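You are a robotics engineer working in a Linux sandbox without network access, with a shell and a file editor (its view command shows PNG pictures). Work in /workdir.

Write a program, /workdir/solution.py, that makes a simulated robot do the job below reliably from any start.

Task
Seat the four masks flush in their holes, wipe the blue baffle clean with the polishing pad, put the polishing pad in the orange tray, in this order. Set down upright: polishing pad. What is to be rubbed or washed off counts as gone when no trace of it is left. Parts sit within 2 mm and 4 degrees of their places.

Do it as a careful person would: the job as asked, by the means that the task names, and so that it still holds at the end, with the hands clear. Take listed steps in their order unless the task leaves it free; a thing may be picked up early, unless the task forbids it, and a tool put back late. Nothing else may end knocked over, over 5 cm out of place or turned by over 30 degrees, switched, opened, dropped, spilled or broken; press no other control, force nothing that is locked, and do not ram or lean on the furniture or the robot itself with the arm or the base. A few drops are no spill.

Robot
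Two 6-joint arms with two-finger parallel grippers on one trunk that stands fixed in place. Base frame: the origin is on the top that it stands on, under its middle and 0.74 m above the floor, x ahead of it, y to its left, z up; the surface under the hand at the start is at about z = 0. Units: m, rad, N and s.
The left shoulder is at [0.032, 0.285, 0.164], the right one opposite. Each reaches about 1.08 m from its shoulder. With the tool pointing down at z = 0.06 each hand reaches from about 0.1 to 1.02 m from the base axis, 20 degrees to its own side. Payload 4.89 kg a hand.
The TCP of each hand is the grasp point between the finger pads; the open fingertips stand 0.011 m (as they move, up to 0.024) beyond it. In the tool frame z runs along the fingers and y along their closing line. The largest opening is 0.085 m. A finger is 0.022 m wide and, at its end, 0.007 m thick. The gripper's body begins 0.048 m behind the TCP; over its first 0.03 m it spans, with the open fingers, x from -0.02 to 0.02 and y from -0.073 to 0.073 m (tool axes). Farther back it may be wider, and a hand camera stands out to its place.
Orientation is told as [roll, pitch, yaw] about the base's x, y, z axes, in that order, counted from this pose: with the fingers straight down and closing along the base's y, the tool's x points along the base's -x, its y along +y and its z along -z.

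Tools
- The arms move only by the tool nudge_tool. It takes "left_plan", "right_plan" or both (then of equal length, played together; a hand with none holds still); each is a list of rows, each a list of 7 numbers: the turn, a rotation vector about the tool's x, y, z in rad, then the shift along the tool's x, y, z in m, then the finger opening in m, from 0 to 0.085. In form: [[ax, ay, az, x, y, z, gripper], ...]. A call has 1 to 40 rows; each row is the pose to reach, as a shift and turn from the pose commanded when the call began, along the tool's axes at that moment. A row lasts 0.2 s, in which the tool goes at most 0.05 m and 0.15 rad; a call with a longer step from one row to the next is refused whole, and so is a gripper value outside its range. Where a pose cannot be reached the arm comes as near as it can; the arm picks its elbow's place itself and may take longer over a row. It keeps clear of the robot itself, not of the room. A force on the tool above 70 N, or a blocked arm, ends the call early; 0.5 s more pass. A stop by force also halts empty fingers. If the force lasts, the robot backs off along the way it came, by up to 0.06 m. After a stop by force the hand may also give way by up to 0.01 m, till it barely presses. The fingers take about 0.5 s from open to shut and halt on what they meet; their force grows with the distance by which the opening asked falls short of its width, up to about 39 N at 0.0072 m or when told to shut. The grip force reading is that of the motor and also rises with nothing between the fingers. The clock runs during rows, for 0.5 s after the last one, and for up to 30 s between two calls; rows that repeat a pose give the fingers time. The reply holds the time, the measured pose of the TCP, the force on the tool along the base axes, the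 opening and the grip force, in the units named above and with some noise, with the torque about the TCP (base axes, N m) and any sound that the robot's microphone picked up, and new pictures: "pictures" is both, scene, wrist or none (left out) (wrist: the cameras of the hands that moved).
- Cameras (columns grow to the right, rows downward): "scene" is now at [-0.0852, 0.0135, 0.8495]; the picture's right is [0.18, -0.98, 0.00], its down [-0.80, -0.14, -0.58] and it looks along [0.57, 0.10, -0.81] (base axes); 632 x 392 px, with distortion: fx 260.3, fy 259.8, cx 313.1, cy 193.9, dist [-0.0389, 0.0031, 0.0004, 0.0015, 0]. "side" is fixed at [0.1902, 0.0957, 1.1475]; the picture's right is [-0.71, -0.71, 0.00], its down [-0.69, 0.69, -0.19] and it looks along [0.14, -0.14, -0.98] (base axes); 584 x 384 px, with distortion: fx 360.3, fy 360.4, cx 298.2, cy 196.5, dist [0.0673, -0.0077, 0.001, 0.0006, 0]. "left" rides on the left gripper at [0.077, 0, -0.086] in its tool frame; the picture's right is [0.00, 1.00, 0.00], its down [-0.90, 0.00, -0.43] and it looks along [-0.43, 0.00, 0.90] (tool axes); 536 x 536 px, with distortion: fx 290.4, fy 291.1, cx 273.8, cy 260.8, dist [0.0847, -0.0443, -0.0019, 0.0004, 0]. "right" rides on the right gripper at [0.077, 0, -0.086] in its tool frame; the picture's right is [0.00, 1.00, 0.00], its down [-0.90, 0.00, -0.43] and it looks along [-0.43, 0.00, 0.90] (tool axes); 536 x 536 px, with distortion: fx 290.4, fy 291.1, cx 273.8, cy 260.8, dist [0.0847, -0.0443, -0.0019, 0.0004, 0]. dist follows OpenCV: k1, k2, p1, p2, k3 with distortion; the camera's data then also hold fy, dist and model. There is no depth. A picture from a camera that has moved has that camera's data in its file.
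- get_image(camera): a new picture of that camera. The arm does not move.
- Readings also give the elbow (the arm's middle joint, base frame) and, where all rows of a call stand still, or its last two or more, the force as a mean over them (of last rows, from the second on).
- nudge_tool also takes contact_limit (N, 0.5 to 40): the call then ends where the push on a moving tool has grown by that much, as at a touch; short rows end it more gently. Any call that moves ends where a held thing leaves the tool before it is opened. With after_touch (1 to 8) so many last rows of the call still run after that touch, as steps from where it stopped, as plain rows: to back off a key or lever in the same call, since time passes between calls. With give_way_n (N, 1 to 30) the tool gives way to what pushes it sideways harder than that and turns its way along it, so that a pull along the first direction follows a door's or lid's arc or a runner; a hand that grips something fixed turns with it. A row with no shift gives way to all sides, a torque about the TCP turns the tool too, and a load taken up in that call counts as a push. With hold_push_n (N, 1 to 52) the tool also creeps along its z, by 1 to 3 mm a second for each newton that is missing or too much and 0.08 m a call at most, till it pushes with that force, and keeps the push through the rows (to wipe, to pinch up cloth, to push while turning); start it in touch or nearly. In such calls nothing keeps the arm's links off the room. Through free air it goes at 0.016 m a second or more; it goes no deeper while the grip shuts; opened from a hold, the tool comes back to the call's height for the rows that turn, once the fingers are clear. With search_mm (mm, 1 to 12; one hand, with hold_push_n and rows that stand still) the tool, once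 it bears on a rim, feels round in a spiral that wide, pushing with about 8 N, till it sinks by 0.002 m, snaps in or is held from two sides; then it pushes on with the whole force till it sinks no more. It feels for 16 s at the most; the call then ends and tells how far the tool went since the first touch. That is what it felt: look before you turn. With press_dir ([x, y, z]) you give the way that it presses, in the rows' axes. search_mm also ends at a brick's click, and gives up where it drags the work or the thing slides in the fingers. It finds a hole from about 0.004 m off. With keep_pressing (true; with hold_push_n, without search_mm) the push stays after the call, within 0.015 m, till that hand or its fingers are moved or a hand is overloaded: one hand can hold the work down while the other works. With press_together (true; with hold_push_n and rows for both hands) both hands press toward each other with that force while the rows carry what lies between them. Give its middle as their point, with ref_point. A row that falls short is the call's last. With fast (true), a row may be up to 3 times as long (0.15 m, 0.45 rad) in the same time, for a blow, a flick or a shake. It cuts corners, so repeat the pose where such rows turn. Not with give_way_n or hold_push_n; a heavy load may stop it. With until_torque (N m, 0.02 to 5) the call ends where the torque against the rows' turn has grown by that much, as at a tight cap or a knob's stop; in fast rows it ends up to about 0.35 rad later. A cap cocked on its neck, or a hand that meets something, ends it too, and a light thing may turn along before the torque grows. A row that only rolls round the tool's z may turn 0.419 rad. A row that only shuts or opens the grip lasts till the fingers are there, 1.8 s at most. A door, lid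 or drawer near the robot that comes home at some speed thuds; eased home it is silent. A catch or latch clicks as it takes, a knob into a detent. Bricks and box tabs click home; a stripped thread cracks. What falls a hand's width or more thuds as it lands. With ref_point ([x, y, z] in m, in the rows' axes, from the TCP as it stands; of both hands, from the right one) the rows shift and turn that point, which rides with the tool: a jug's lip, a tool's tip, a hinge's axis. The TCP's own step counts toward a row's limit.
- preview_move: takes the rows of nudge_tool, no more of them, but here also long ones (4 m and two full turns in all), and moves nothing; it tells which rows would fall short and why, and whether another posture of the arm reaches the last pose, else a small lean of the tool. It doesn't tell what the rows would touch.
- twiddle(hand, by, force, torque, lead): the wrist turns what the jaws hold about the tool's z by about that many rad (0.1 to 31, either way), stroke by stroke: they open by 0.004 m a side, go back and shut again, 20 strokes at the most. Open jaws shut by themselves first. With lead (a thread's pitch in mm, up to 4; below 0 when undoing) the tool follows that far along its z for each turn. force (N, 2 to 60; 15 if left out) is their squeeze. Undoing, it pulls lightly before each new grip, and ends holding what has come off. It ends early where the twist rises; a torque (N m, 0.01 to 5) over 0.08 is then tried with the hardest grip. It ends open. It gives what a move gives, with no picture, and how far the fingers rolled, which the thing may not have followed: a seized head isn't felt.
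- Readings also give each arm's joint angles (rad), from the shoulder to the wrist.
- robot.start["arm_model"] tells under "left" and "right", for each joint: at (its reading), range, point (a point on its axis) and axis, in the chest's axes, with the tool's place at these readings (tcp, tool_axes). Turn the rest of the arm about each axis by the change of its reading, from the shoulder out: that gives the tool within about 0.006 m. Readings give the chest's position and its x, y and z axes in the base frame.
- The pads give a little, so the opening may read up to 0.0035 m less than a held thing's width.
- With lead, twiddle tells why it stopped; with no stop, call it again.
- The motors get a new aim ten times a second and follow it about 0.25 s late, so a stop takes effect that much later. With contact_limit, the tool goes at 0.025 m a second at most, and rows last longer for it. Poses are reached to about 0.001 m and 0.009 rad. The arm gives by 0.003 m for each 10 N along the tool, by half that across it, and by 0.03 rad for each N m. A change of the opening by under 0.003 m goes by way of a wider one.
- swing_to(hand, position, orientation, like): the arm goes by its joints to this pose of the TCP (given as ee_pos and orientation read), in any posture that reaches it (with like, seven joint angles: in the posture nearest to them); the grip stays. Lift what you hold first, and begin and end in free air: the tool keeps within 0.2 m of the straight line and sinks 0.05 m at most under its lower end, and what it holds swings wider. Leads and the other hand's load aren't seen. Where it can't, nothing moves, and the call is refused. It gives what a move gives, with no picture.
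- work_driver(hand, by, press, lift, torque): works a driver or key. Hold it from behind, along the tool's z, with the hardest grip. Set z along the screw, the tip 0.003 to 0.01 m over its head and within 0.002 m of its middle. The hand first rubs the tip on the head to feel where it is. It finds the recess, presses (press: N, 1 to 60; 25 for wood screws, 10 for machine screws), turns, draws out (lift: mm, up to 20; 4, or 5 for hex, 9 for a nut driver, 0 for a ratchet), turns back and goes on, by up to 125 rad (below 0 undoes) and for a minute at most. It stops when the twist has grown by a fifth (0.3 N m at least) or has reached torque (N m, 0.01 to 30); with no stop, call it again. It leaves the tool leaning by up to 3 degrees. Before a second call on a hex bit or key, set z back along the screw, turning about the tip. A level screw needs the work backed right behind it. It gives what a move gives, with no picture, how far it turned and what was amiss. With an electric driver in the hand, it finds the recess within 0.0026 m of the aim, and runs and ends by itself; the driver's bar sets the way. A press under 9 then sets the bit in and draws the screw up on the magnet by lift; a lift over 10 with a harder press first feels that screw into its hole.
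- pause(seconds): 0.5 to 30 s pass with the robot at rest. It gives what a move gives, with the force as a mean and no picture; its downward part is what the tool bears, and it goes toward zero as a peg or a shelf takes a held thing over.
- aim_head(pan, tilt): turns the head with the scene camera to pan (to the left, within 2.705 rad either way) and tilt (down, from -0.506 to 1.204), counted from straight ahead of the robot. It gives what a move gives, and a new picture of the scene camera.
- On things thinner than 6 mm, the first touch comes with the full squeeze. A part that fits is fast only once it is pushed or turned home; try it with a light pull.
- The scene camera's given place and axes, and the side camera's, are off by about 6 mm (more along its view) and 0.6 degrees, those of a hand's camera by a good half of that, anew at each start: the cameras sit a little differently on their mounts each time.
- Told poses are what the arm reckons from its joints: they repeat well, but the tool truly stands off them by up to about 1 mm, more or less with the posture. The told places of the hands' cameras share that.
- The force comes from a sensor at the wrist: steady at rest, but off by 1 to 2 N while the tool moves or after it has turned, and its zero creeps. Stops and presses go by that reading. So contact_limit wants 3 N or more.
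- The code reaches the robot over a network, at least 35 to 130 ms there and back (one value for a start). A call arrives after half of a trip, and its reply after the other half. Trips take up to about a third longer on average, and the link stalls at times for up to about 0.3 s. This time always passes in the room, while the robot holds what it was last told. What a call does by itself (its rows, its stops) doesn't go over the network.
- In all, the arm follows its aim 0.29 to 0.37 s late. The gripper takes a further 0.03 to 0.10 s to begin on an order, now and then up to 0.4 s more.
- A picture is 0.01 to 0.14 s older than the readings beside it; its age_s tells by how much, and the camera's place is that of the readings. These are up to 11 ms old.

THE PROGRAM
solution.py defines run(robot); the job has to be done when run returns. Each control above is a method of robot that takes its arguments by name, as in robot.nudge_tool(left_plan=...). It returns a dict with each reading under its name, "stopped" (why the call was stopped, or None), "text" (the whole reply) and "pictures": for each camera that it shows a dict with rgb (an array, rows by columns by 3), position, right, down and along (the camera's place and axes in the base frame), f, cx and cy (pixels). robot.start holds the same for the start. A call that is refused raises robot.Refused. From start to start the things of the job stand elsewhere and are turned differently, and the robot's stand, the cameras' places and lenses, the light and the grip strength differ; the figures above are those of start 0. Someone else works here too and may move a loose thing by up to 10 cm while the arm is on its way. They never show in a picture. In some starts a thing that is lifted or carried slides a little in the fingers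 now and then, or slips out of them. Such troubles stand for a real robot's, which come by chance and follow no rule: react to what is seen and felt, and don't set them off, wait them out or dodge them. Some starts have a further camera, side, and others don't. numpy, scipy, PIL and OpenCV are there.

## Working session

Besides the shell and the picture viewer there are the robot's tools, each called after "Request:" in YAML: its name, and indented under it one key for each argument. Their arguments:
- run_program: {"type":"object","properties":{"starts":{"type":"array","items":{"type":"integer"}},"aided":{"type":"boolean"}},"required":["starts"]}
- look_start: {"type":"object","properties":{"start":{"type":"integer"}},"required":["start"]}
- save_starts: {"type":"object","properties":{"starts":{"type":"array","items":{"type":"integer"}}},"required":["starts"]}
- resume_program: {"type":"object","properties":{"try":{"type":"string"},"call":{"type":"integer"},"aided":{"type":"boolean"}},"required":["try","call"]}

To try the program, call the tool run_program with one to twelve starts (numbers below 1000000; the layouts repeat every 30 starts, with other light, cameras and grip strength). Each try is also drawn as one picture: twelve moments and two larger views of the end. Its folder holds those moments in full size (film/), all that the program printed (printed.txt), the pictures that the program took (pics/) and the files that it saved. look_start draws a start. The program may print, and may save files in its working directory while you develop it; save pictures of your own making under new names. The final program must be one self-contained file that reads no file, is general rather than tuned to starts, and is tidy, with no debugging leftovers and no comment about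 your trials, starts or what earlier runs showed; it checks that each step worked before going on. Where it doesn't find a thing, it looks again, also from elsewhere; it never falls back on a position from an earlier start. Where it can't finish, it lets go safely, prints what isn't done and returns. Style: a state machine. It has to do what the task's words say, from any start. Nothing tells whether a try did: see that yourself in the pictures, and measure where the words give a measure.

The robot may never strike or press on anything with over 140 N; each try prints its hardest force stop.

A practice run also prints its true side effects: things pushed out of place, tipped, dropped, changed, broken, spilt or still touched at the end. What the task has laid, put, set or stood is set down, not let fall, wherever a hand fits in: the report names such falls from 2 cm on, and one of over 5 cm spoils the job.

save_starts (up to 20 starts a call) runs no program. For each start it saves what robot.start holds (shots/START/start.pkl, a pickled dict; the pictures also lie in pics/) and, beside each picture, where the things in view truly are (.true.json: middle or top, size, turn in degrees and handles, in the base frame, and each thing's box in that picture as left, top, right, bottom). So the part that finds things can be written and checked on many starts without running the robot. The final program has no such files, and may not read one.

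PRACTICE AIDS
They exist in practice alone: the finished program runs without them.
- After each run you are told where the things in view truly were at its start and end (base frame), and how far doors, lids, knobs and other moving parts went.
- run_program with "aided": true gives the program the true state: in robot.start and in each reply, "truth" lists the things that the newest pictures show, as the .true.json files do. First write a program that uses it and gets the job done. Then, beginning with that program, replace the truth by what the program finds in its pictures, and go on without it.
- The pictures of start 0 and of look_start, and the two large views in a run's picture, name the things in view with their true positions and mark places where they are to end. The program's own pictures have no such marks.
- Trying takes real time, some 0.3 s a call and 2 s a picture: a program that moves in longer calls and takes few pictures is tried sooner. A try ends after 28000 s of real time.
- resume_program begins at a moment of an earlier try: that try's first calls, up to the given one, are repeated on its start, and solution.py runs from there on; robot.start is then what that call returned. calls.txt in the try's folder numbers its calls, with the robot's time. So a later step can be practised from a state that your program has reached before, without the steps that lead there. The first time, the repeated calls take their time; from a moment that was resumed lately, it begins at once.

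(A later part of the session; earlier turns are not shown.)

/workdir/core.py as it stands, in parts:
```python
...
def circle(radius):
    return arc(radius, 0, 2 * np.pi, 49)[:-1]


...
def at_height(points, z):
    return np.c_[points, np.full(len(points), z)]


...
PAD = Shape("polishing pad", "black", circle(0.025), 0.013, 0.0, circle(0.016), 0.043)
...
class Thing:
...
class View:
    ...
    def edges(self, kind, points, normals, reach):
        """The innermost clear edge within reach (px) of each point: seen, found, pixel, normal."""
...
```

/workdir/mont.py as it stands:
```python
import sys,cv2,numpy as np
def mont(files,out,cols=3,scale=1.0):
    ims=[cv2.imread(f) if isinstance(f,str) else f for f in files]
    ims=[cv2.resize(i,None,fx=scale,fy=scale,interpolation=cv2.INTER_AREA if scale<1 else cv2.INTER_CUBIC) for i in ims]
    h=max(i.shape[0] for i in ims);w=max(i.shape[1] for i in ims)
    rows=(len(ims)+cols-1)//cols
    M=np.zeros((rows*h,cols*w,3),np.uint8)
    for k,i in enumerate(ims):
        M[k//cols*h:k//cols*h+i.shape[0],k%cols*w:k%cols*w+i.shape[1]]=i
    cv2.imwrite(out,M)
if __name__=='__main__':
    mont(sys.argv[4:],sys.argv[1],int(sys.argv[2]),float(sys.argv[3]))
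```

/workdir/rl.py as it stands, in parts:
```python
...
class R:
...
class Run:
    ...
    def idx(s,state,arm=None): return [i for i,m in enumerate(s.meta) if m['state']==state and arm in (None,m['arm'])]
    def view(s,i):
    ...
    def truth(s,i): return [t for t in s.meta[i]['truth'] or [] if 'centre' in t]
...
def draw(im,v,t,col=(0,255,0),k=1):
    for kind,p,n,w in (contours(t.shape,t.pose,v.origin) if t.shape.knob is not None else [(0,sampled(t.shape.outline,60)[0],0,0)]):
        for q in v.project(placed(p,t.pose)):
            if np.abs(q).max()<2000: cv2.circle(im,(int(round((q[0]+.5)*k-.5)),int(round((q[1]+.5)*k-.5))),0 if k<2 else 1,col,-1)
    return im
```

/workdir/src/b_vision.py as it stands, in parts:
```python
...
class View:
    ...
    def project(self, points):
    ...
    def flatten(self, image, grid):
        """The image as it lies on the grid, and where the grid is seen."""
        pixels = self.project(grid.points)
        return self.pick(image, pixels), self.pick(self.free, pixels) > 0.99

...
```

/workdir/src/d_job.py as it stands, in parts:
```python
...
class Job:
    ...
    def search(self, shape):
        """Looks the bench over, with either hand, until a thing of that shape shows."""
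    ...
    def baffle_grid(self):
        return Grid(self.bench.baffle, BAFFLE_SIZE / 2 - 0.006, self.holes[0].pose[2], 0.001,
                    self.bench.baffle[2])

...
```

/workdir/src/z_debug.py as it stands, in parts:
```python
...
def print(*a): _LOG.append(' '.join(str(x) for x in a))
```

Request:
run_program:
  starts: [0,1,2,3]
  aided: true

```text
start 0: the program ran to its end; ended at 318 s after 166 calls; force stops 0; side effects: none; picture: runs/008_start0/film.png
truly, at the start (base frame, m): woofer mask middle [0.248, 0.39, 0.014], turned -125.0 degrees; woofer mask middle [0.499, 0.349, 0.014], turned -75.0 degrees; tweeter mask middle [0.24, -0.255, 0.014], turned -55.0 degrees; port mask middle [0.242, -0.384, 0.013], turned -115.0 degrees; polishing pad middle [0.354, -0.255, 0.03], turned -96.0 degrees; blue baffle middle [0.302, 0.035, 0.014], turned -90.0 degrees; orange tray top [0.365, -0.37, 0.004], turned -90.0 degrees; leaflet middle [0.555, 0.031, 0.133], turned -87.0 degrees; notebook middle [0.6, -0.435, 0.007], turned -6.0 degrees; orange tray middle [0.365, -0.37, 0.009], turned -90.0 degrees; pen pot middle [0.61, 0.535, 0.049], turned -90.0 degrees
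truly, at the end (base frame, m): woofer mask middle [0.33, -0.048, 0.031], turned -125.0 degrees; woofer mask middle [0.331, 0.162, 0.031], turned -75.0 degrees; tweeter mask middle [0.33, 0.057, 0.031], turned -89.0 degrees; port mask middle [0.33, -0.14, 0.03], turned -90.0 degrees; polishing pad middle [0.364, -0.37, 0.034], turned -98.0 degrees; blue baffle middle [0.302, 0.035, 0.014], turned -90.0 degrees; orange tray top [0.365, -0.37, 0.004], turned -90.0 degrees; orange tray middle [0.365, -0.37, 0.009], turned -90.0 degrees; pen pot middle [0.61, 0.535, 0.049], turned -90.0 degrees; notebook middle [0.6, -0.435, 0.007], turned -6.0 degrees
Done: masks seated, baffle clean, pad upright in the tray.

start 1: the program ran to its end; ended at 353 s after 172 calls; force stops 0; side effects: none; picture: runs/008_start1/film.png
truly, at the start (base frame, m): woofer mask middle [0.211, 0.387, 0.014], turned -95.0 degrees; woofer mask middle [0.462, 0.364, 0.014], turned -83.0 degrees; tweeter mask middle [0.199, -0.26, 0.014], turned -49.0 degrees; port mask middle [0.237, -0.369, 0.013], turned -98.0 degrees; polishing pad middle [0.369, -0.239, 0.03], turned -86.0 degrees; blue baffle middle [0.302, 0.035, 0.014], turned -90.0 degrees; orange tray top [0.365, -0.37, 0.004], turned -90.0 degrees; leaflet middle [0.556, -0.005, 0.133], turned -85.0 degrees; notebook middle [0.6, -0.435, 0.007], turned -6.0 degrees; orange tray middle [0.365, -0.37, 0.009], turned -90.0 degrees
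truly, at the end (base frame, m): woofer mask middle [0.329, 0.162, 0.031], turned -100.0 degrees; woofer mask middle [0.331, -0.049, 0.031], turned -82.0 degrees; tweeter mask middle [0.33, 0.056, 0.031], turned -90.0 degrees; port mask middle [0.329, -0.141, 0.03], turned -90.0 degrees; polishing pad middle [0.364, -0.37, 0.034], turned -85.0 degrees; blue baffle middle [0.302, 0.034, 0.014], turned -90.0 degrees; orange tray top [0.365, -0.37, 0.004], turned -90.0 degrees; orange tray middle [0.365, -0.37, 0.009], turned -90.0 degrees; notebook middle [0.6, -0.435, 0.007], turned -6.0 degrees
Done: masks seated, baffle clean, pad upright in the tray.

start 2: the program ran to its end; ended at 338 s after 182 calls; force stops 0; side effects: none; picture: runs/008_start2/film.png
truly, at the start (base frame, m): woofer mask middle [0.188, 0.361, 0.014], turned -90.0 degrees; woofer mask middle [0.538, 0.321, 0.014], turned -111.0 degrees; tweeter mask middle [0.225, -0.252, 0.014], turned -57.0 degrees; port mask middle [0.118, -0.241, 0.013], turned -85.0 degrees; polishing pad middle [0.397, -0.259, 0.03], turned -103.0 degrees; blue baffle middle [0.302, 0.035, 0.014], turned -90.0 degrees; orange tray top [0.365, -0.37, 0.004], turned -90.0 degrees; notebook middle [0.6, -0.435, 0.007], turned -6.0 degrees; orange tray middle [0.365, -0.37, 0.009], turned -90.0 degrees; leaflet middle [0.567, -0.077, 0.133], turned -92.0 degrees
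truly, at the end (base frame, m): woofer mask middle [0.33, -0.049, 0.031], turned -90.0 degrees; woofer mask middle [0.331, 0.162, 0.031], turned -110.0 degrees; tweeter mask middle [0.33, 0.057, 0.031], turned -90.0 degrees; port mask middle [0.331, -0.14, 0.03], turned -90.0 degrees; polishing pad middle [0.363, -0.37, 0.034], turned -103.0 degrees; blue baffle middle [0.302, 0.035, 0.014], turned -90.0 degrees; orange tray top [0.365, -0.37, 0.004], turned -90.0 degrees; orange tray middle [0.365, -0.37, 0.009], turned -90.0 degrees; pen pot middle [0.61, 0.535, 0.049], turned -90.0 degrees; notebook middle [0.6, -0.435, 0.007], turned -6.0 degrees
Done: masks seated, baffle clean, pad upright in the tray.

start 3: the program ran to its end; ended at 326 s after 168 calls; force stops 0; side effects: none; picture: runs/008_start3/film.png
truly, at the start (base frame, m): woofer mask middle [0.191, 0.346, 0.014], turned -75.0 degrees; woofer mask middle [0.357, 0.347, 0.014], turned -89.0 degrees; tweeter mask middle [0.271, -0.252, 0.014], turned -53.0 degrees; port mask middle [0.138, -0.245, 0.013], turned -139.0 degrees; polishing pad middle [0.388, -0.253, 0.03], turned -117.0 degrees; blue baffle middle [0.302, 0.035, 0.014], turned -90.0 degrees; orange tray top [0.365, -0.37, 0.004], turned -90.0 degrees; leaflet middle [0.593, 0.066, 0.133], turned -94.0 degrees; notebook middle [0.6, -0.435, 0.007], turned -6.0 degrees; orange tray middle [0.365, -0.37, 0.009], turned -90.0 degrees
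truly, at the end (base frame, m): woofer mask middle [0.33, -0.048, 0.031], turned -74.0 degrees; woofer mask middle [0.33, 0.162, 0.031], turned -89.0 degrees; tweeter mask middle [0.331, 0.057, 0.031], turned -91.0 degrees; port mask middle [0.329, -0.14, 0.03], turned -90.0 degrees; polishing pad middle [0.364, -0.369, 0.034], turned -117.0 degrees; blue baffle middle [0.302, 0.035, 0.014], turned -90.0 degrees; orange tray top [0.365, -0.37, 0.004], turned -90.0 degrees; orange tray middle [0.365, -0.37, 0.009], turned -90.0 degrees; pen pot middle [0.61, 0.535, 0.049], turned -90.0 degrees; notebook middle [0.6, -0.435, 0.007], turned -6.0 degrees
Done: masks seated, baffle clean, pad upright in the tray.
```

```bash
cd /workdir; cut -c1-230 runs/008_start1/log.txt | sed 's/the commanded pose is now the measured one//; s/stopped in row . (\w* hand): //'
```

```text
[0s cpu0 c0 v0] READY right
[7s cpu0 c4 v0] FIND_BAFFLE right
[11s cpu1 c6 v1] CALIBRATE right
   nudge {} F [ 0.3 -0.2 -2.4] w 0.0853 [0.3524 0.1895 0.1128 1.045  0.564 ]  ['right hand out of reach, approached as far as the arm can: row 9 (row 9: the arm would meet the other arm; short by 0.005 m and 0.07 rad)']
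   mount [ 0.2 -2.5  0.9 -0.3  1.2  4.8] woofe [329.7 -48.1  22.6] [-1.9  0.   0. ] s1.00 | woofe [330.  161.8  22.6] [-0.6  0.   0. ] s1.00 | tweet [329.8  56.8  22.6] [-0.  0.  0.] s1.00 | port  [ 329.4 -140.    22.6] [-0.1  0. 
   dirt 6368 judged 46578 [ 0.2007 -0.1452] [0.2547 0.1388]
   note tweet [ 198.3 -259.8    4.7] [40.7  0.2  0.4] s1.94 | port  [ 236.2 -368.8    6.5] [172.4   2.4  -1.4] s1.65 | polis [ 370.2 -238.3   12.1] [14.6  1.9 -4.1] s1.48 | orang [ 361.7 -369.1   18. ] [0. 0. 0.] s0.94
[33s cpu6 c19 v7] CHOOSE right
[33s cpu6 c19 v7] CALIBRATE right
   mount [ 1.1  0.5  0.2 -1.6  1.6 -5.5] woofe [329.8 -46.9  23.3] [-2.9  0.   0. ] s1.00 | woofe [329.9 163.2  23.3] [-1.  0.  0.] s1.00 | tweet [329.9  58.2  23.3] [0.1 0.  0. ] s1.00 | port  [ 329.8 -139.2   23.3] [-0.1  0.   0
   dirt 5962 judged 46498 [ 0.2097 -0.0412] [0.2547 0.1398]
   note woofe [210.6 388.3   6.5] [0.3 0.3 0.9] s1.93 | woofe [461.8 365.4   6.1] [ 0.4  0.4 -0.7] s1.88
[62s cpu10 c33 v13] CHOOSE left
[62s cpu10 c33 v13] LOCATE left
   note woofe [210.6 388.3   7.1] [ 1.  -0.3  0.8] s1.94 | woofe [461.3 365.2   7. ] [ 1.3 -0.  -0.3] s1.85
[68s cpu12 c35 v14] APPROACH left
   note woofe [149.8 336.1   6.6] [ 0.2 -0.3  0.2] s1.78
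the woofer mask is not where it was seen; looking again
   note woofe [461.5 365.    6.2] [ 1.1  0.  -0.3] s1.87 | woofe [149.6 335.4   4.2] [-2.  -2.   1.7] s1.48
[78s cpu16 c40 v16] LOCATE left
   note woofe [461.5 365.4   7.3] [-0.4 -0.3  0.3] s1.92
[84s cpu18 c42 v17] APPROACH left
   note woofe [461.3 365.4   7.2] [ 0.4  0.3 -0.7] s1.95
   grasp [0.4611 0.3653 0.0243] [30. 15.] room [0.106 0.   ]  TRUE [0.462, 0.364, 0.014] yaw 7.0 tilt 0
[90s cpu20 c45 v18] GRIP left
   nudge {'contact_limit': 8.0} F [ 0.3  0.  -0.1] w 0.0381 [0.4606 0.3653 0.0241 0.525  0.264 ]  
[99s cpu20 c49 v18] CARRY left
   held woofe [461.7 367.   21. ] [ 1.4 -0.2 -0.1] s1.00 d [-0.6  1.2  0.2] [ 1.  -0.5  0.7]  TRUE [0.462, 0.366, 0.028] yaw 7.0 tilt 0
   note 
[111s cpu21 c52 v19] ALIGN left
   held woofe [329.7 -46.8  41.2] [ 1.9 -0.3 -0.2] s1.00 d [0.2 0.4 0.3] [ 0.3 -0.1  0.1]  TRUE [0.33, -0.048, 0.048] yaw 8.0 tilt 0
   nudge {'contact_limit': 10.0} F [ 0.5 -0.2 -0.7] w 0.0177 woofe [329.7 -46.5  31.7] [ 1.4  0.  -0.3] s1.00  
   held woofe [329.7 -46.9  31.4] [ 1.5  0.1 -0.3] s1.00 d [-0.1 -0.4 -0.3] [0.1 0.1 0. ]  TRUE [0.33, -0.048, 0.038] yaw 7.0 tilt 0
[113s cpu22 c55 v21] SEAT left
   nudge {'contact_limit': 5.0} F [-0.2  0.6  1.1] w 0.0177 woofe [330.4 -47.2  23.9] [1.9 0.1 0.1] s1.00 stopped in row 11 (left hand): the force on the tool changed 
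   nudge {'hold_push_n': 12.0} F [-3.3  2.5 11.9] w 0.0177 woofe [330.3 -47.2  23.9] [ 1.9 -0.   0.2] s1.00  
[122s cpu22 c59 v21] CHECK_SEAT left
   CHECK woofe [330.3 -47.3  23.8] [-2.8 -0.1 -0.9] s1.00 d [ 0.4 -0.4  0.5]  TRUE [0.331, -0.048, 0.031] yaw 8.0 tilt 0
[126s cpu22 c63 v23] CHOOSE left
[126s cpu22 c63 v23] LOCATE left
   note woofe [149.8 336.2   6.6] [-0.7 -0.5  0.1] s1.20
[130s cpu24 c65 v24] APPROACH left
   note woofe [150.4 335.6   6.7] [0.3 1.  1.1] s1.77
   grasp [0.1508 0.3353 0.0256] [-60.  44.] room [0.055 0.   ]  TRUE [0.15, 0.335, 0.014] yaw -7.0 tilt 0
[137s cpu25 c68 v25] GRIP left
   nudge {'contact_limit': 8.0} F [ 0.  -0.1 -0.4] w 0.0375 [ 0.1511  0.3352  0.0254 -1.045   0.769 ]  
[146s cpu25 c72 v25] CARRY left
   held woofe [151.3 334.9  20.1] [1.1 0.5 0.9] s0.85 d [0.4 0.5 0. ] [ 0.8 -0.5 -0.2]  TRUE [0.151, 0.334, 0.028] yaw -7.0 tilt 0
   note 
[152s cpu27 c74 v26] ALIGN left
   held woofe [329.9 161.4  40.6] [ 0.7 -4.8 -2.4] s1.00 d [ 0.6 -0.9  0.7] [ 0.1 -4.9 -2.3]  TRUE [0.329, 0.162, 0.047] yaw -10.0 tilt 7
   nudge {'contact_limit': 10.0} F [0.7 0.1 0.5] w 0.0177 woofe [330.2 163.5  31. ] [ 0.9 -0.2  0.8] s1.00  
   held woofe [330.2 163.5  30.9] [ 0.8 -0.2  0.6] s1.00 d [-0.1 -0.  -0. ] [-0.1 -0.  -0.1]  TRUE [0.33, 0.164, 0.038] yaw -9.0 tilt 2
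[154s cpu27 c77 v28] SEAT left
   nudge {'contact_limit': 5.0} F [-0.4  0.3 -0.2] w 0.0177 woofe [329.4 162.5  24.1] [ 1.  -0.2  0.7] s1.00 stopped in row 12 (left hand): the force on the tool changed 
   nudge {'hold_push_n': 12.0} F [-1.4  1.3 10.7] w 0.0177 woofe [329.5 162.4  24.1] [ 0.9 -0.2  0.5] s1.00  
[163s cpu27 c81 v28] CHECK_SEAT left
   CHECK woofe [328.5 163.7  23.5] [-0.6  0.1 -0.3] s0.97 d [-1.4  0.4  0.2]  TRUE [0.329, 0.163, 0.031] yaw -9.0 tilt 0
[168s cpu27 c85 v30] CHOOSE left
[168s cpu27 c85 v30] LOCATE left
   note tweet [ 198.3 -259.7    5.6] [40.6 -0.8 -0.7] s1.94 | port  [ 236.2 -368.9    5.5] [172.8  -2.9  -1.7] s1.88 | orang [ 359.3 -368.4   18. ] [0. 0. 0.] s0.73
[175s cpu29 c88 v31] APPROACH right
   note tweet [ 198.  -259.8    6.1] [40.6 -0.1 -0.8] s1.96 | port  [ 236.  -369.4    4.9] [173.7  -3.7  -2.5] s1.60
   grasp [ 0.1977 -0.2598  0.0244] [30. 25.] room [0.075 0.   ]  TRUE [0.199, -0.26, 0.014] yaw 41.0 tilt 0
[180s cpu31 c91 v32] GRIP right
   nudge {'contact_limit': 8.0} F [-0.6  0.5  0. ] w 0.0375 [ 0.1985 -0.2607  0.0241  0.52    0.436 ]  
[189s cpu31 c95 v32] CARRY right
   held tweet [ 198.8 -259.2   19.5] [40.5 -3.  -1.4] s0.98 d [ 0.5 -0.4 -0.1] [-0.1 -2.9 -0.6]  TRUE [0.199, -0.26, 0.028] yaw 41.0 tilt 0
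   note port  [ 236.8 -370.1    3.5] [174.4  -3.7  -3. ] s1.66
[198s cpu32 c97 v33] ALIGN right
   held tweet [327.3  57.6  40. ] [ 0.6 -2.3 -0.1] s1.00 d [-0.3  0.2  0.6] [ 0.2  1.3 -0.4]  TRUE [0.327, 0.057, 0.048] yaw 1.0 tilt 1
   nudge {'contact_limit': 10.0} F [-0.2 -0.1  0.4] w 0.0177 tweet [330.3  56.5  31.1] [ 0.2 -2.2  0.4] s1.00  
   held tweet [330.1  56.5  31.3] [ 0.2 -2.4  0.1] s1.00 d [-0.2  0.   0.1] [ 0.  -0.2 -0.3]  TRUE [0.33, 0.056, 0.039] yaw 0.0 tilt 0
[200s cpu32 c100 v35] SEAT right
   nudge {'contact_limit': 5.0} F [0.4 0.2 0.4] w 0.0177 tweet [329.8  56.6  22.6] [-0.4 -2.2  0.6] s1.00 stopped in row 12 (right hand): the force on the tool change 
   nudge {'hold_push_n': 12.0} F [-2.2 -1.5 11.7] w 0.0177 tweet [329.9  56.7  22.6] [-0.4 -2.2  0.7] s1.00  
[209s cpu32 c104 v35] CHECK_SEAT right
   CHECK tweet [330.3  56.4  22.9] [-0.4  0.1 -0.2] s1.00 d [ 0.5 -0.4  0.3]  TRUE [0.33, 0.056, 0.031] yaw 0.0 tilt 0
[213s cpu33 c108 v37] CHOOSE right
[213s cpu33 c108 v37] LOCATE right
   note port  [ 236.2 -368.8    7.6] [172.   -4.5   0.3] s1.81 | polis [ 371.7 -236.8   11.7] [ 8.2 -1.9 -4.6] s1.32 | orang [ 361.3 -369.8   18. ] [0. 0. 0.] s0.95
[217s cpu34 c110 v38] APPROACH right
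   note port  [ 236.4 -368.6    7.4] [172.2  -0.2  -0.3] s1.93
   grasp [ 0.2363 -0.3686  0.026 ] [-8. 32.] room [0.06 0.  ]  TRUE [0.237, -0.369, 0.013] yaw -8.0 tilt 0
[221s cpu35 c113 v39] GRIP right
   nudge {'contact_limit': 8.0} F [ 0.2 -0.1 -0.4] w 0.0319 [ 0.2363 -0.3686  0.026  -0.134   0.56  ]  
[230s cpu35 c117 v39] CARRY right
   held port  [ 236.4 -368.7   20.3] [172.1   0.3  -1.9] s1.00 d [-0.9  0.5 -0.4] [-0.1  0.5 -1.7]  TRUE [0.237, -0.369, 0.027] yaw -8.0 tilt 0
   note 
[236s cpu36 c119 v40] ALIGN right
   held port  [ 331.  -139.8   41.2] [179.6   0.2   1. ] s0.97 d [0.3 0.1 1.2] [ 0.2 -0.5  0.8]  TRUE [0.332, -0.14, 0.047] yaw 0.0 tilt 2
   nudge {'contact_limit': 10.0} F [-0.1  0.3  0.2] w 0.0121 port  [ 329.1 -140.    30.3] [-179.8    0.2   -0. ] s1.00  
   held port  [ 329.  -140.1   30.1] [-179.8   -0.2   -0.1] s1.00 d [-0.2 -0.1 -0.2] [ 0.1 -0.4 -0.1]  TRUE [0.33, -0.14, 0.036] yaw 0.0 tilt 1
[238s cpu36 c122 v42] SEAT right
   nudge {'contact_limit': 5.0} F [-0.3  0.   0.3] w 0.0121 port  [ 329.5 -140.3   24.7] [179.8  -0.5  -0. ] s1.00 the force on the tool changed 
the port mask bears on the rim; feeling for the hole
   nudge {'hold_push_n': 12.0, 'search_mm': 3} F [0.8 0.4 0.1] w 0.0121 port  [ 327.9 -141.1   24.3] [179.6   0.9  -0.3] s1.00 it sank and bears again, or is held from two sides; the commanded pose i
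[252s cpu36 c126 v42] CHECK_SEAT right
   CHECK port  [ 328.8 -141.2   23.4] [-0.4 -0.3 -0.1] s1.00 d [-0.6 -1.1  0.8]  TRUE [0.329, -0.141, 0.03] yaw 0.0 tilt 0
[256s cpu36 c130 v44] CHOOSE right
[256s cpu36 c130 v44] LOCATE right
   note polis [ 368.5 -238.6   11.6] [13.7 -6.1 -4.7] s1.77 | orang [ 363.7 -369.1   18. ] [0. 0. 0.] s0.93
[258s cpu36 c132 v45] APPROACH right
   note polis [ 372.  -239.4    8.9] [-3.3 -0.4 -4. ] s1.30 | orang [ 362.8 -365.2   18. ] [0. 0. 0.] s0.94
   grasp [ 0.3703 -0.2392  0.0327] [0. 0.] room [0.102 0.   ]  TRUE [0.369, -0.239, 0.03] yaw 4.0 tilt 0
[261s cpu37 c135 v46] GRIP right
   nudge {'contact_limit': 8.0} F [ 0.   0.4 -0.3] w 0.0521 [ 0.3704 -0.2396  0.0327  0.      0.    ]  
[270s cpu37 c139 v46] WIPE right
   nudge {'contact_limit': 5.0} F [-0.3  0.2 -0.2] w 0.0319 polis [219.8 -60.6  33. ] [-3.4 -0.2  0. ] s1.00 stopped in row 12 (right hand): the force on the tool change 
   nudge {'hold_push_n': 8.0} F [-1.1  1.2  5.5] w 0.0319 polis [219.7 -60.4  32.1] [-3.4  0.1 -0.1] s1.00  
   nudge {'hold_push_n': 8.0} F [-0.6  2.4  6.9] w 0.0319 polis [219.2 115.1  31.8] [-3.4 -0.3 -0.1] s1.00  
   nudge {'hold_push_n': 8.0} F [-0.1 -2.8  7.2] w 0.0319 polis [233.   18.9  31.6] [-3.5 -0.4 -0.1] s1.00  
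   nudge {'hold_push_n': 8.0} F [-0.5  2.4  6.7] w 0.0319 polis [231.9  23.4  31.8] [-3.4 -0.  -0.1] s1.00  
   nudge {'hold_push_n': 8.0} F [-0.4 -2.   7.1] w 0.0319 polis [244.7 112.1  31.7] [-3.4 -0.3 -0.1] s1.00  
   nudge {'hold_push_n': 8.0} F [-0.7  2.6  8.2] w 0.0319 polis [245.1 -59.4  31.7] [-3.4 -0.2 -0.1] s1.00  
[309s cpu37 c148 v46] CHECK_WIPE right
   dirt 0 judged 13110
[316s cpu37 c154 v49] STOW right
   nudge {'contact_limit': 5.0} F [-0.6 -0.1  0.6] w 0.0316 polis [ 366.1 -370.3   12.8] [-3.4 -0.   0. ] s1.00 stopped in row 19 (right hand): the force on the tool change 
   nudge {'hold_push_n': 8.0} F [ 0.8 -0.4  5.6] w 0.0319 polis [ 366.2 -370.3   12.6] [-3.4 -0.2 -0.2] s1.00  
[335s cpu38 c161 v50] CHECK_STOW right
   note polis [ 364.3 -369.2    9.9] [-10.2  -6.    2.4] s1.70 | orang [ 362.7 -370.7   18. ] [0. 0. 0.] s0.78
   CHECK polis [ 364.2 -369.4   18.7] [ 8.7 -5.5  0.3] s0.73 d [-0.1 -0.1  8.8]  TRUE [0.364, -0.37, 0.034] yaw 5.0 tilt 0
[338s cpu38 c165 v52] CHOOSE right
[338s cpu38 c165 v52] CHECK_ALL right
   dirt 0 judged 40262
   CHECK woofe [330.3 -48.9  23. ] [-1.8 -0.4 -0.7] s1.00 d [ 0.6 -0.7  0.3]  TRUE [0.331, -0.049, 0.031] yaw 8.0 tilt 0
   CHECK woofe [329.1 161.8  22.9] [-0.4  0.8 -0.3] s1.00 d [-0.9 -0.   0.3]  TRUE [0.329, 0.162, 0.031] yaw -10.0 tilt 0
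   CHECK tweet [330.3  55.7  22.7] [-0.6 -0.  -0.6] s1.00 d [ 0.5 -1.1  0. ]  TRUE [0.33, 0.056, 0.031] yaw 0.0 tilt 0
   CHECK port  [ 328.6 -141.4   23.1] [ 0.2 -1.  -1.2] s0.90 d [-0.8 -1.4  0.4]  TRUE [0.329, -0.141, 0.03] yaw 0.0 tilt 0
Done: masks seated, baffle clean, pad upright in the tray.
```

View /workdir/runs/008_start1/film.png

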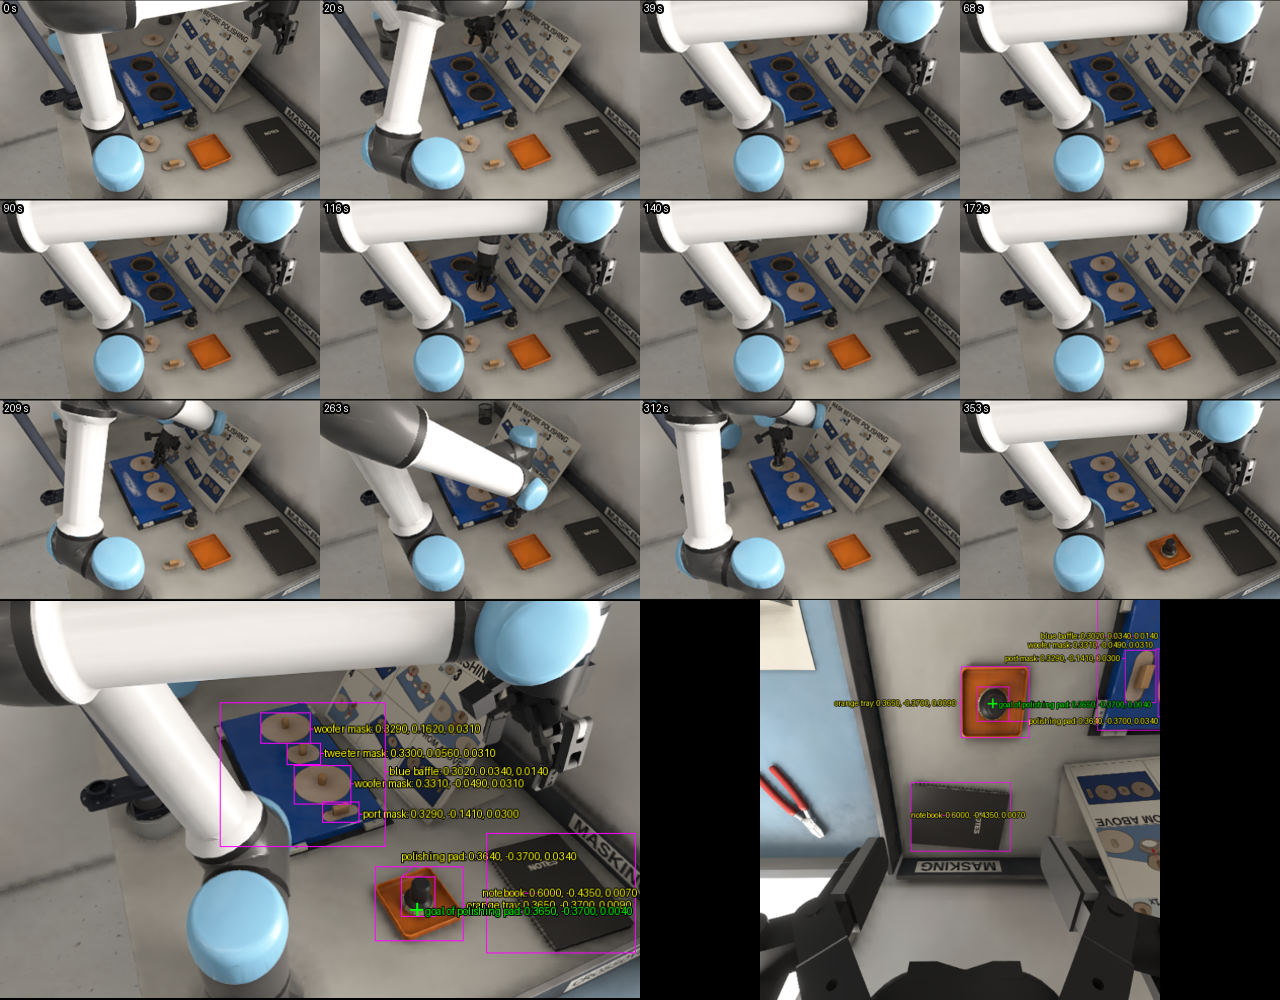

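```bash
cd /workdir && cat > odd.py <<'E'
import sys,re,glob
import numpy as np
def nums(s): return np.array([float(x) for x in s.split()])
for pat in sys.argv[1:]:
  for f in sorted(glob.glob(f'runs/{pat}*/log.txt') if '_start' not in pat else glob.glob(f'runs/{pat}/log.txt'),key=lambda f:int(re.search(r'start(\d+)',f)[1])):
    print('==',f.split('/')[1]); st=''
    for l in open(f):
        l=l.rstrip(); odd=False
        if l.startswith('['): st=re.sub(r' cpu\d+','',l); continue
        if not l.startswith('   '): odd=not l.startswith('Done')
        elif l.startswith('   nudge'): odd=bool(re.search(r'short|sound|heard|limit at|gave up|left the|slid',l)); l=re.sub(r' F \[.*?\]','',l)
        elif l.startswith('   preview'): odd=True
        elif l.startswith('   held'):
            m=re.search(r's(\d\.\d+) d \[(.*?)\] \[(.*?)\]',l); odd=float(m[1])<0.8 or np.abs(nums(m[2])).max()>2.5 or np.abs(nums(m[3])).max()>4.5
        elif l.startswith('   CHECK'):
            m=re.search(r'\] \[(.*?)\] s(\d\.\d+) d \[(.*?)\]',l); d=nums(m[3]); t=np.hypot(*nums(m[1])[1:])
            odd=(float(m[2])<0.6 or t>6) if 'polis' in l else (float(m[2])<0.8 or np.hypot(*d[:2])>1.8 or abs(d[2])>1.0 or t>(1.2 if 'woofe' in l else 2))
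        elif l.startswith('   dirt'): odd=('CHECK' in st and not l.startswith('   dirt 0'))
        else: odd=l.startswith('    ') 
        if odd: print(st,re.sub(r' +',' ',l).replace('; the commanded pose is now the measured one','')[:250])
E
python3 odd.py 008; cat > t2.py <<'E'
from rl import *
ims=[]
for s in range(4):
    r=Run(f'008_start{s}')
    for st in ('check_wipe','check_all'):
        V=[r.view(i) for i in r.idx(st)[:3]]; g=r.job.baffle_grid()
        P=[]
        for v in V:
            f,seen=v.flatten(v.rgb,g); P.append(np.where(seen[...,None],f,9))
        P=np.array(P); k=P[...,0].argmin(0); m=np.take_along_axis(P,k[None,...,None],0)[0]; m[m==9]=0
        ims.append(cv2.convertScaleAbs(m[:120,:,::-1],alpha=330))
mont(ims,'v/a.png',2,2)
E
python3 t2.py
```

```text
== 008_start0
[10s c6 v1] CALIBRATE right  nudge {} w 0.0853 [0.3552 0.1908 0.1119 1.019 0.564 ] ['right hand out of reach, approached as far as the arm can: row 9 (row 9: the arm would meet the other arm; short by 0.006 m and 0.087 rad)']
[174s c92 v32] SEAT right the tweeter mask bears on the rim; feeling for the hole
== 008_start1
[11s c6 v1] CALIBRATE right  nudge {} w 0.0853 [0.3524 0.1895 0.1128 1.045 0.564 ] ['right hand out of reach, approached as far as the arm can: row 9 (row 9: the arm would meet the other arm; short by 0.005 m and 0.07 rad)']
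[68s c35 v14] APPROACH left the woofer mask is not where it was seen; looking again
[152s c74 v26] ALIGN left  held woofe [329.9 161.4 40.6] [ 0.7 -4.8 -2.4] s1.00 d [ 0.6 -0.9 0.7] [ 0.1 -4.9 -2.3] TRUE [0.329, 0.162, 0.047] yaw -10.0 tilt 7
[238s c122 v42] SEAT right the port mask bears on the rim; feeling for the hole
== 008_start2
[10s c6 v1] CALIBRATE right  nudge {} w 0.0852 [0.3538 0.192 0.1111 1.009 0.563 ] ['right hand out of reach, approached as far as the arm can: row 9 (row 9: the arm would meet the other arm; short by 0.006 m and 0.087 rad)']
[106s c60 v22] CHECK_SEAT left  CHECK woofe [329.2 -47.6 23. ] [-3.5 -1.1 -0.5] s0.85 d [-0.2 -0. -0.1] TRUE [0.33, -0.049, 0.031] yaw 0.0 tilt 0
[202s c113 v40] APPROACH right the port mask is not where it was seen; looking again
[322s c171 v55] CHECK_STOW right  CHECK polis [ 363.5 -370.4 22.1] [17.1 -0.7 -6.3] s0.83 d [-0.3 -0.3 11.6] TRUE [0.363, -0.37, 0.034] yaw -13.0 tilt 0
[325s c175 v57] CHECK_ALL right  CHECK woofe [330.4 -48.2 22.7] [-3.2 -1.1 -0.5] s0.98 d [ 0.4 -0.6 -1.1] TRUE [0.33, -0.049, 0.031] yaw 0.0 tilt 0
== 008_start3
[11s c6 v1] CALIBRATE right  nudge {} w 0.0853 [0.354 0.1884 0.1118 1.04 0.567 ] ['right hand out of reach, approached as far as the arm can: row 9 (row 9: the arm would meet the other arm; short by 0.005 m and 0.07 rad)']
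[309s c157 v48] CHECK_STOW right  CHECK polis [ 364.1 -369. 20.1] [20. -6.5 0.8] s0.80 d [ 0. 0. 11.3] TRUE [0.364, -0.369, 0.034] yaw -27.0 tilt 0
```

View /workdir/v/a.png

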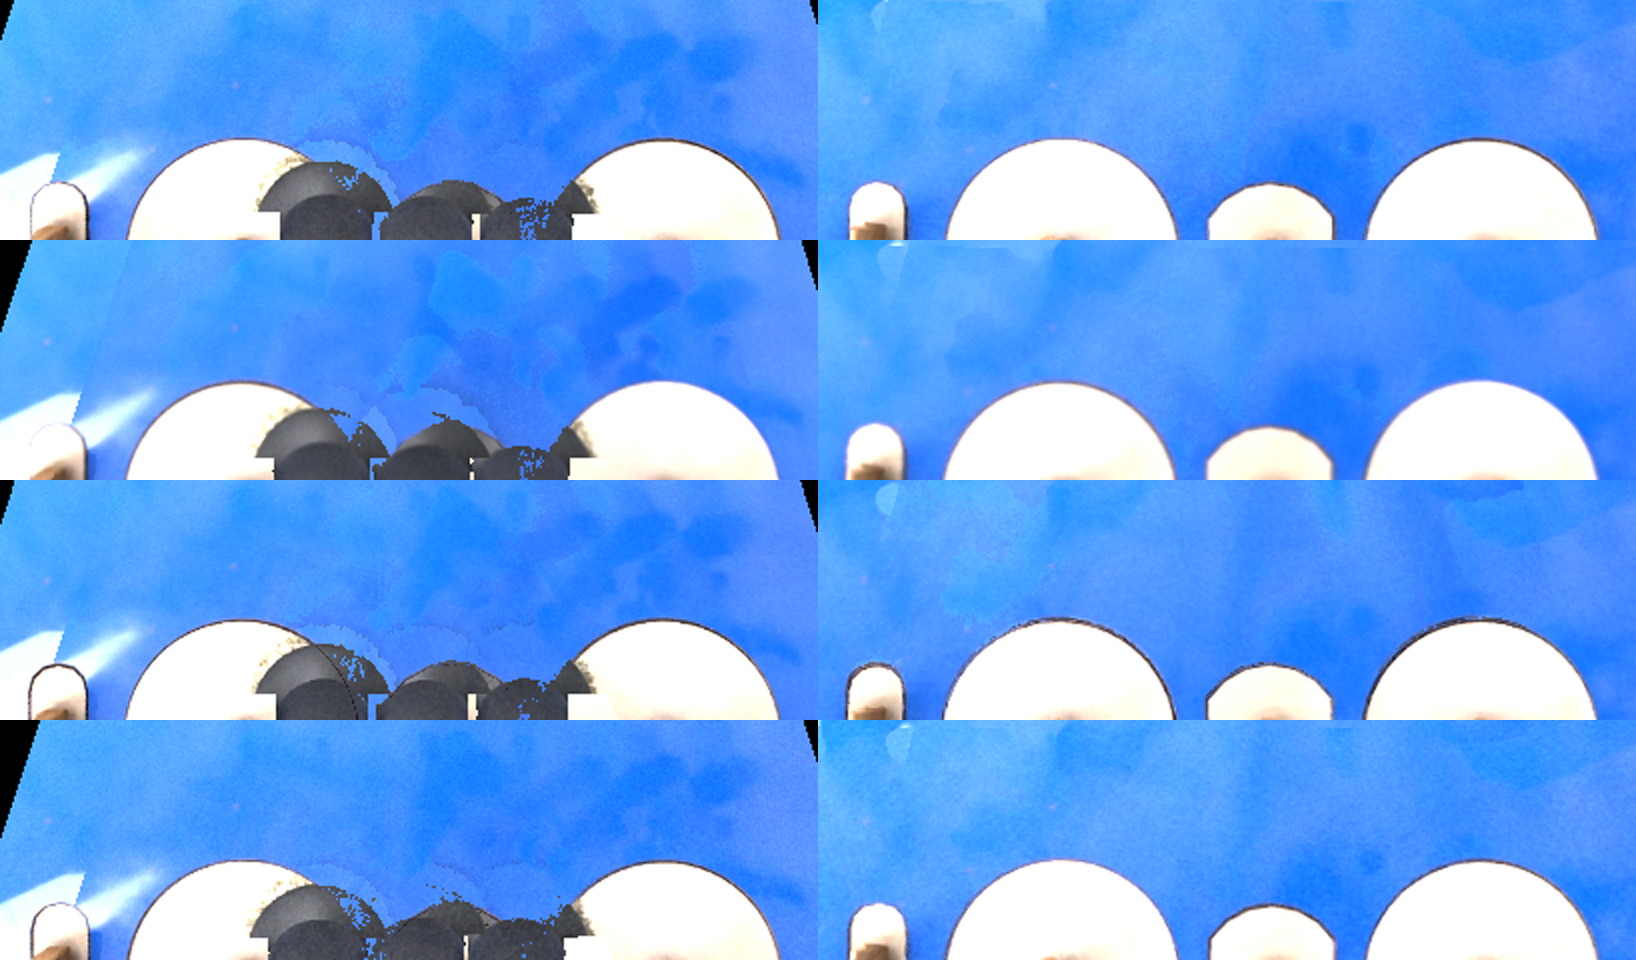

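```bash
cd /workdir && cat > t2.py <<'E'
from rl import *
ims=[]
def crop(v,p,k=3,h=65,things=()):
    im=cv2.resize(cv2.convertScaleAbs(np.sqrt(v.rgb[...,::-1]),alpha=230),None,fx=k,fy=k,interpolation=cv2.INTER_CUBIC)
    for t in things: draw(im,v,t,k=k)
    u=(v.project(np.array(p))*k).astype(int); im=cv2.copyMakeBorder(im,h*k,h*k,h*k,h*k,0)
    return im[u[1]:u[1]+2*h*k,u[0]:u[0]+2*h*k]
for s in (1,2):
    r=Run(f'008_start{s}')
    for i in [0,6,r.idx('locate')[-1],r.idx('approach')[-1]]+r.idx('check_stow'):
        v=r.view(i); t=[t for t in r.truth(i) if t['name']=='polishing pad'][0]; c=t['centre']
        ims.append(crop(v,c,things=[Thing(PAD,np.r_[c[:2],c[2]-0.017,0,0,0])]))
print(t)
mont(ims,'v/a.png',4,1)
E
python3 t2.py
```

```text
{'name': 'polishing pad', 'centre': [0.363, -0.37, 0.034], 'size': [0.054, 0.054, 0.06], 'yaw': -103.0, 'tilt': 0, 'foot_top_z': [0.004, 0.064]}
```

View /workdir/v/a.png

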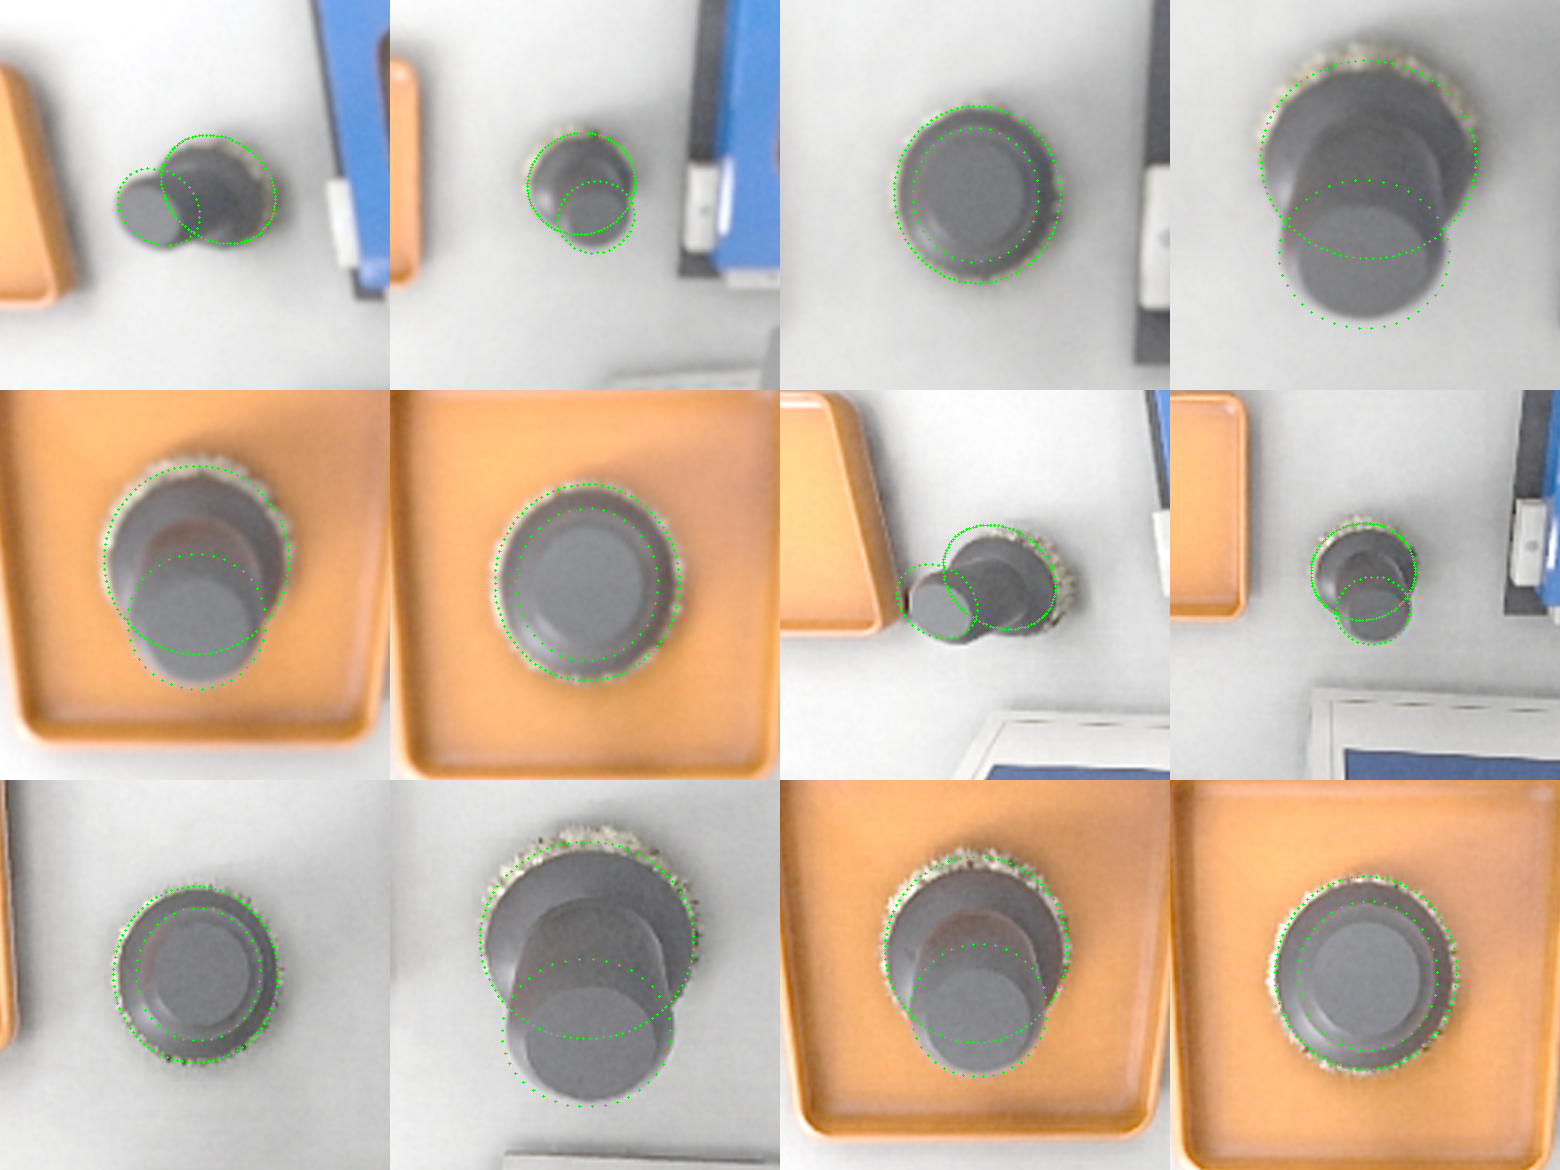

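```bash
cd /workdir && cat > t2.py <<'E'
from rl import *
import core
sets=[]
for s in range(4):
    r=Run(f'008_start{s}')
    for I in ([r.idx('locate')[-1],r.idx('approach')[-1]],r.idx('check_stow')):
        V=[r.view(i) for i in I]; c=[t for t in r.truth(I[-1]) if t['name']=='polishing pad'][0]['centre']; sets.append((V,np.array(c)-[0,0,0.03]))
def cont(rings,eye):
    ways=circle(1.0); out=[]
    sc=eye[2]/(eye[2]-rings[:,1]); C=eye[:2]*(1-sc[:,None]); R=rings[:,0]*sc
    for k in range(len(rings)):
        ok=(cdist(C[k]+R[k]*ways,C)-R).min(1)>-1e-5
        out.append(ways[ok])
    return out
p=np.array([.0238,.013,.016,.05,.0125,.06]); x=np.r_[p,np.zeros(2*len(sets))]; x0=x.copy()
for reach in (4,3,2):
    M=[]
    for n,(V,c) in enumerate(sets):
        c=c+np.r_[x[6+2*n:8+2*n],0]; rings=x[:6].reshape(3,2)
        for v in V:
            for k,w in enumerate(cont(rings,v.origin-c)):
                if len(w)<2: continue
                seen,f,wh,ac=v.edges('black',c+at_height(w*rings[k,0],rings[k,1]),at_height(w,0),reach); M.append((n,k,v,w[f],wh[f],ac[f]))
    def res(x):
        return np.concatenate([((v.project(sets[n][1]+np.r_[x[6+2*n:8+2*n],0]+at_height(w*x[2*k],x[2*k+1]))-wh)*ac).sum(1) for n,k,v,w,wh,ac in M]+[(x-x0)/np.r_[[.003]*5,.0003,[.0007]*16]])
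    x=least_squares(res,x,loss='soft_l1',f_scale=.4,x_scale=1e-3).x; print((x*1000).round(1),np.median(np.abs(res(x))))
E
python3 t2.py
```

```text
[23.8 16.2 16.2 48.9 12.8 58.9  0.2  0.5  0.2  0.1 -0.6  0.2  0.2  0.5 -0.1  0.8  0.7 -0.2 -0.4 -0.1  0.1 -0.1] 0.31667846246981635
[23.8 16.3 16.1 49.9 12.8 59.   0.2  0.4  0.2  0.1 -0.6  0.2  0.2  0.5 -0.1  0.8  0.6 -0.3 -0.4 -0.1  0.1 -0.2] 0.290225308227478
[23.8 16.4 15.9 51.5 12.8 59.   0.3  0.4  0.2  0.  -0.6  0.1  0.2  0.4 -0.1  0.8  0.6 -0.3 -0.4 -0.2  0.1 -0.2] 0.27878977472826094
```

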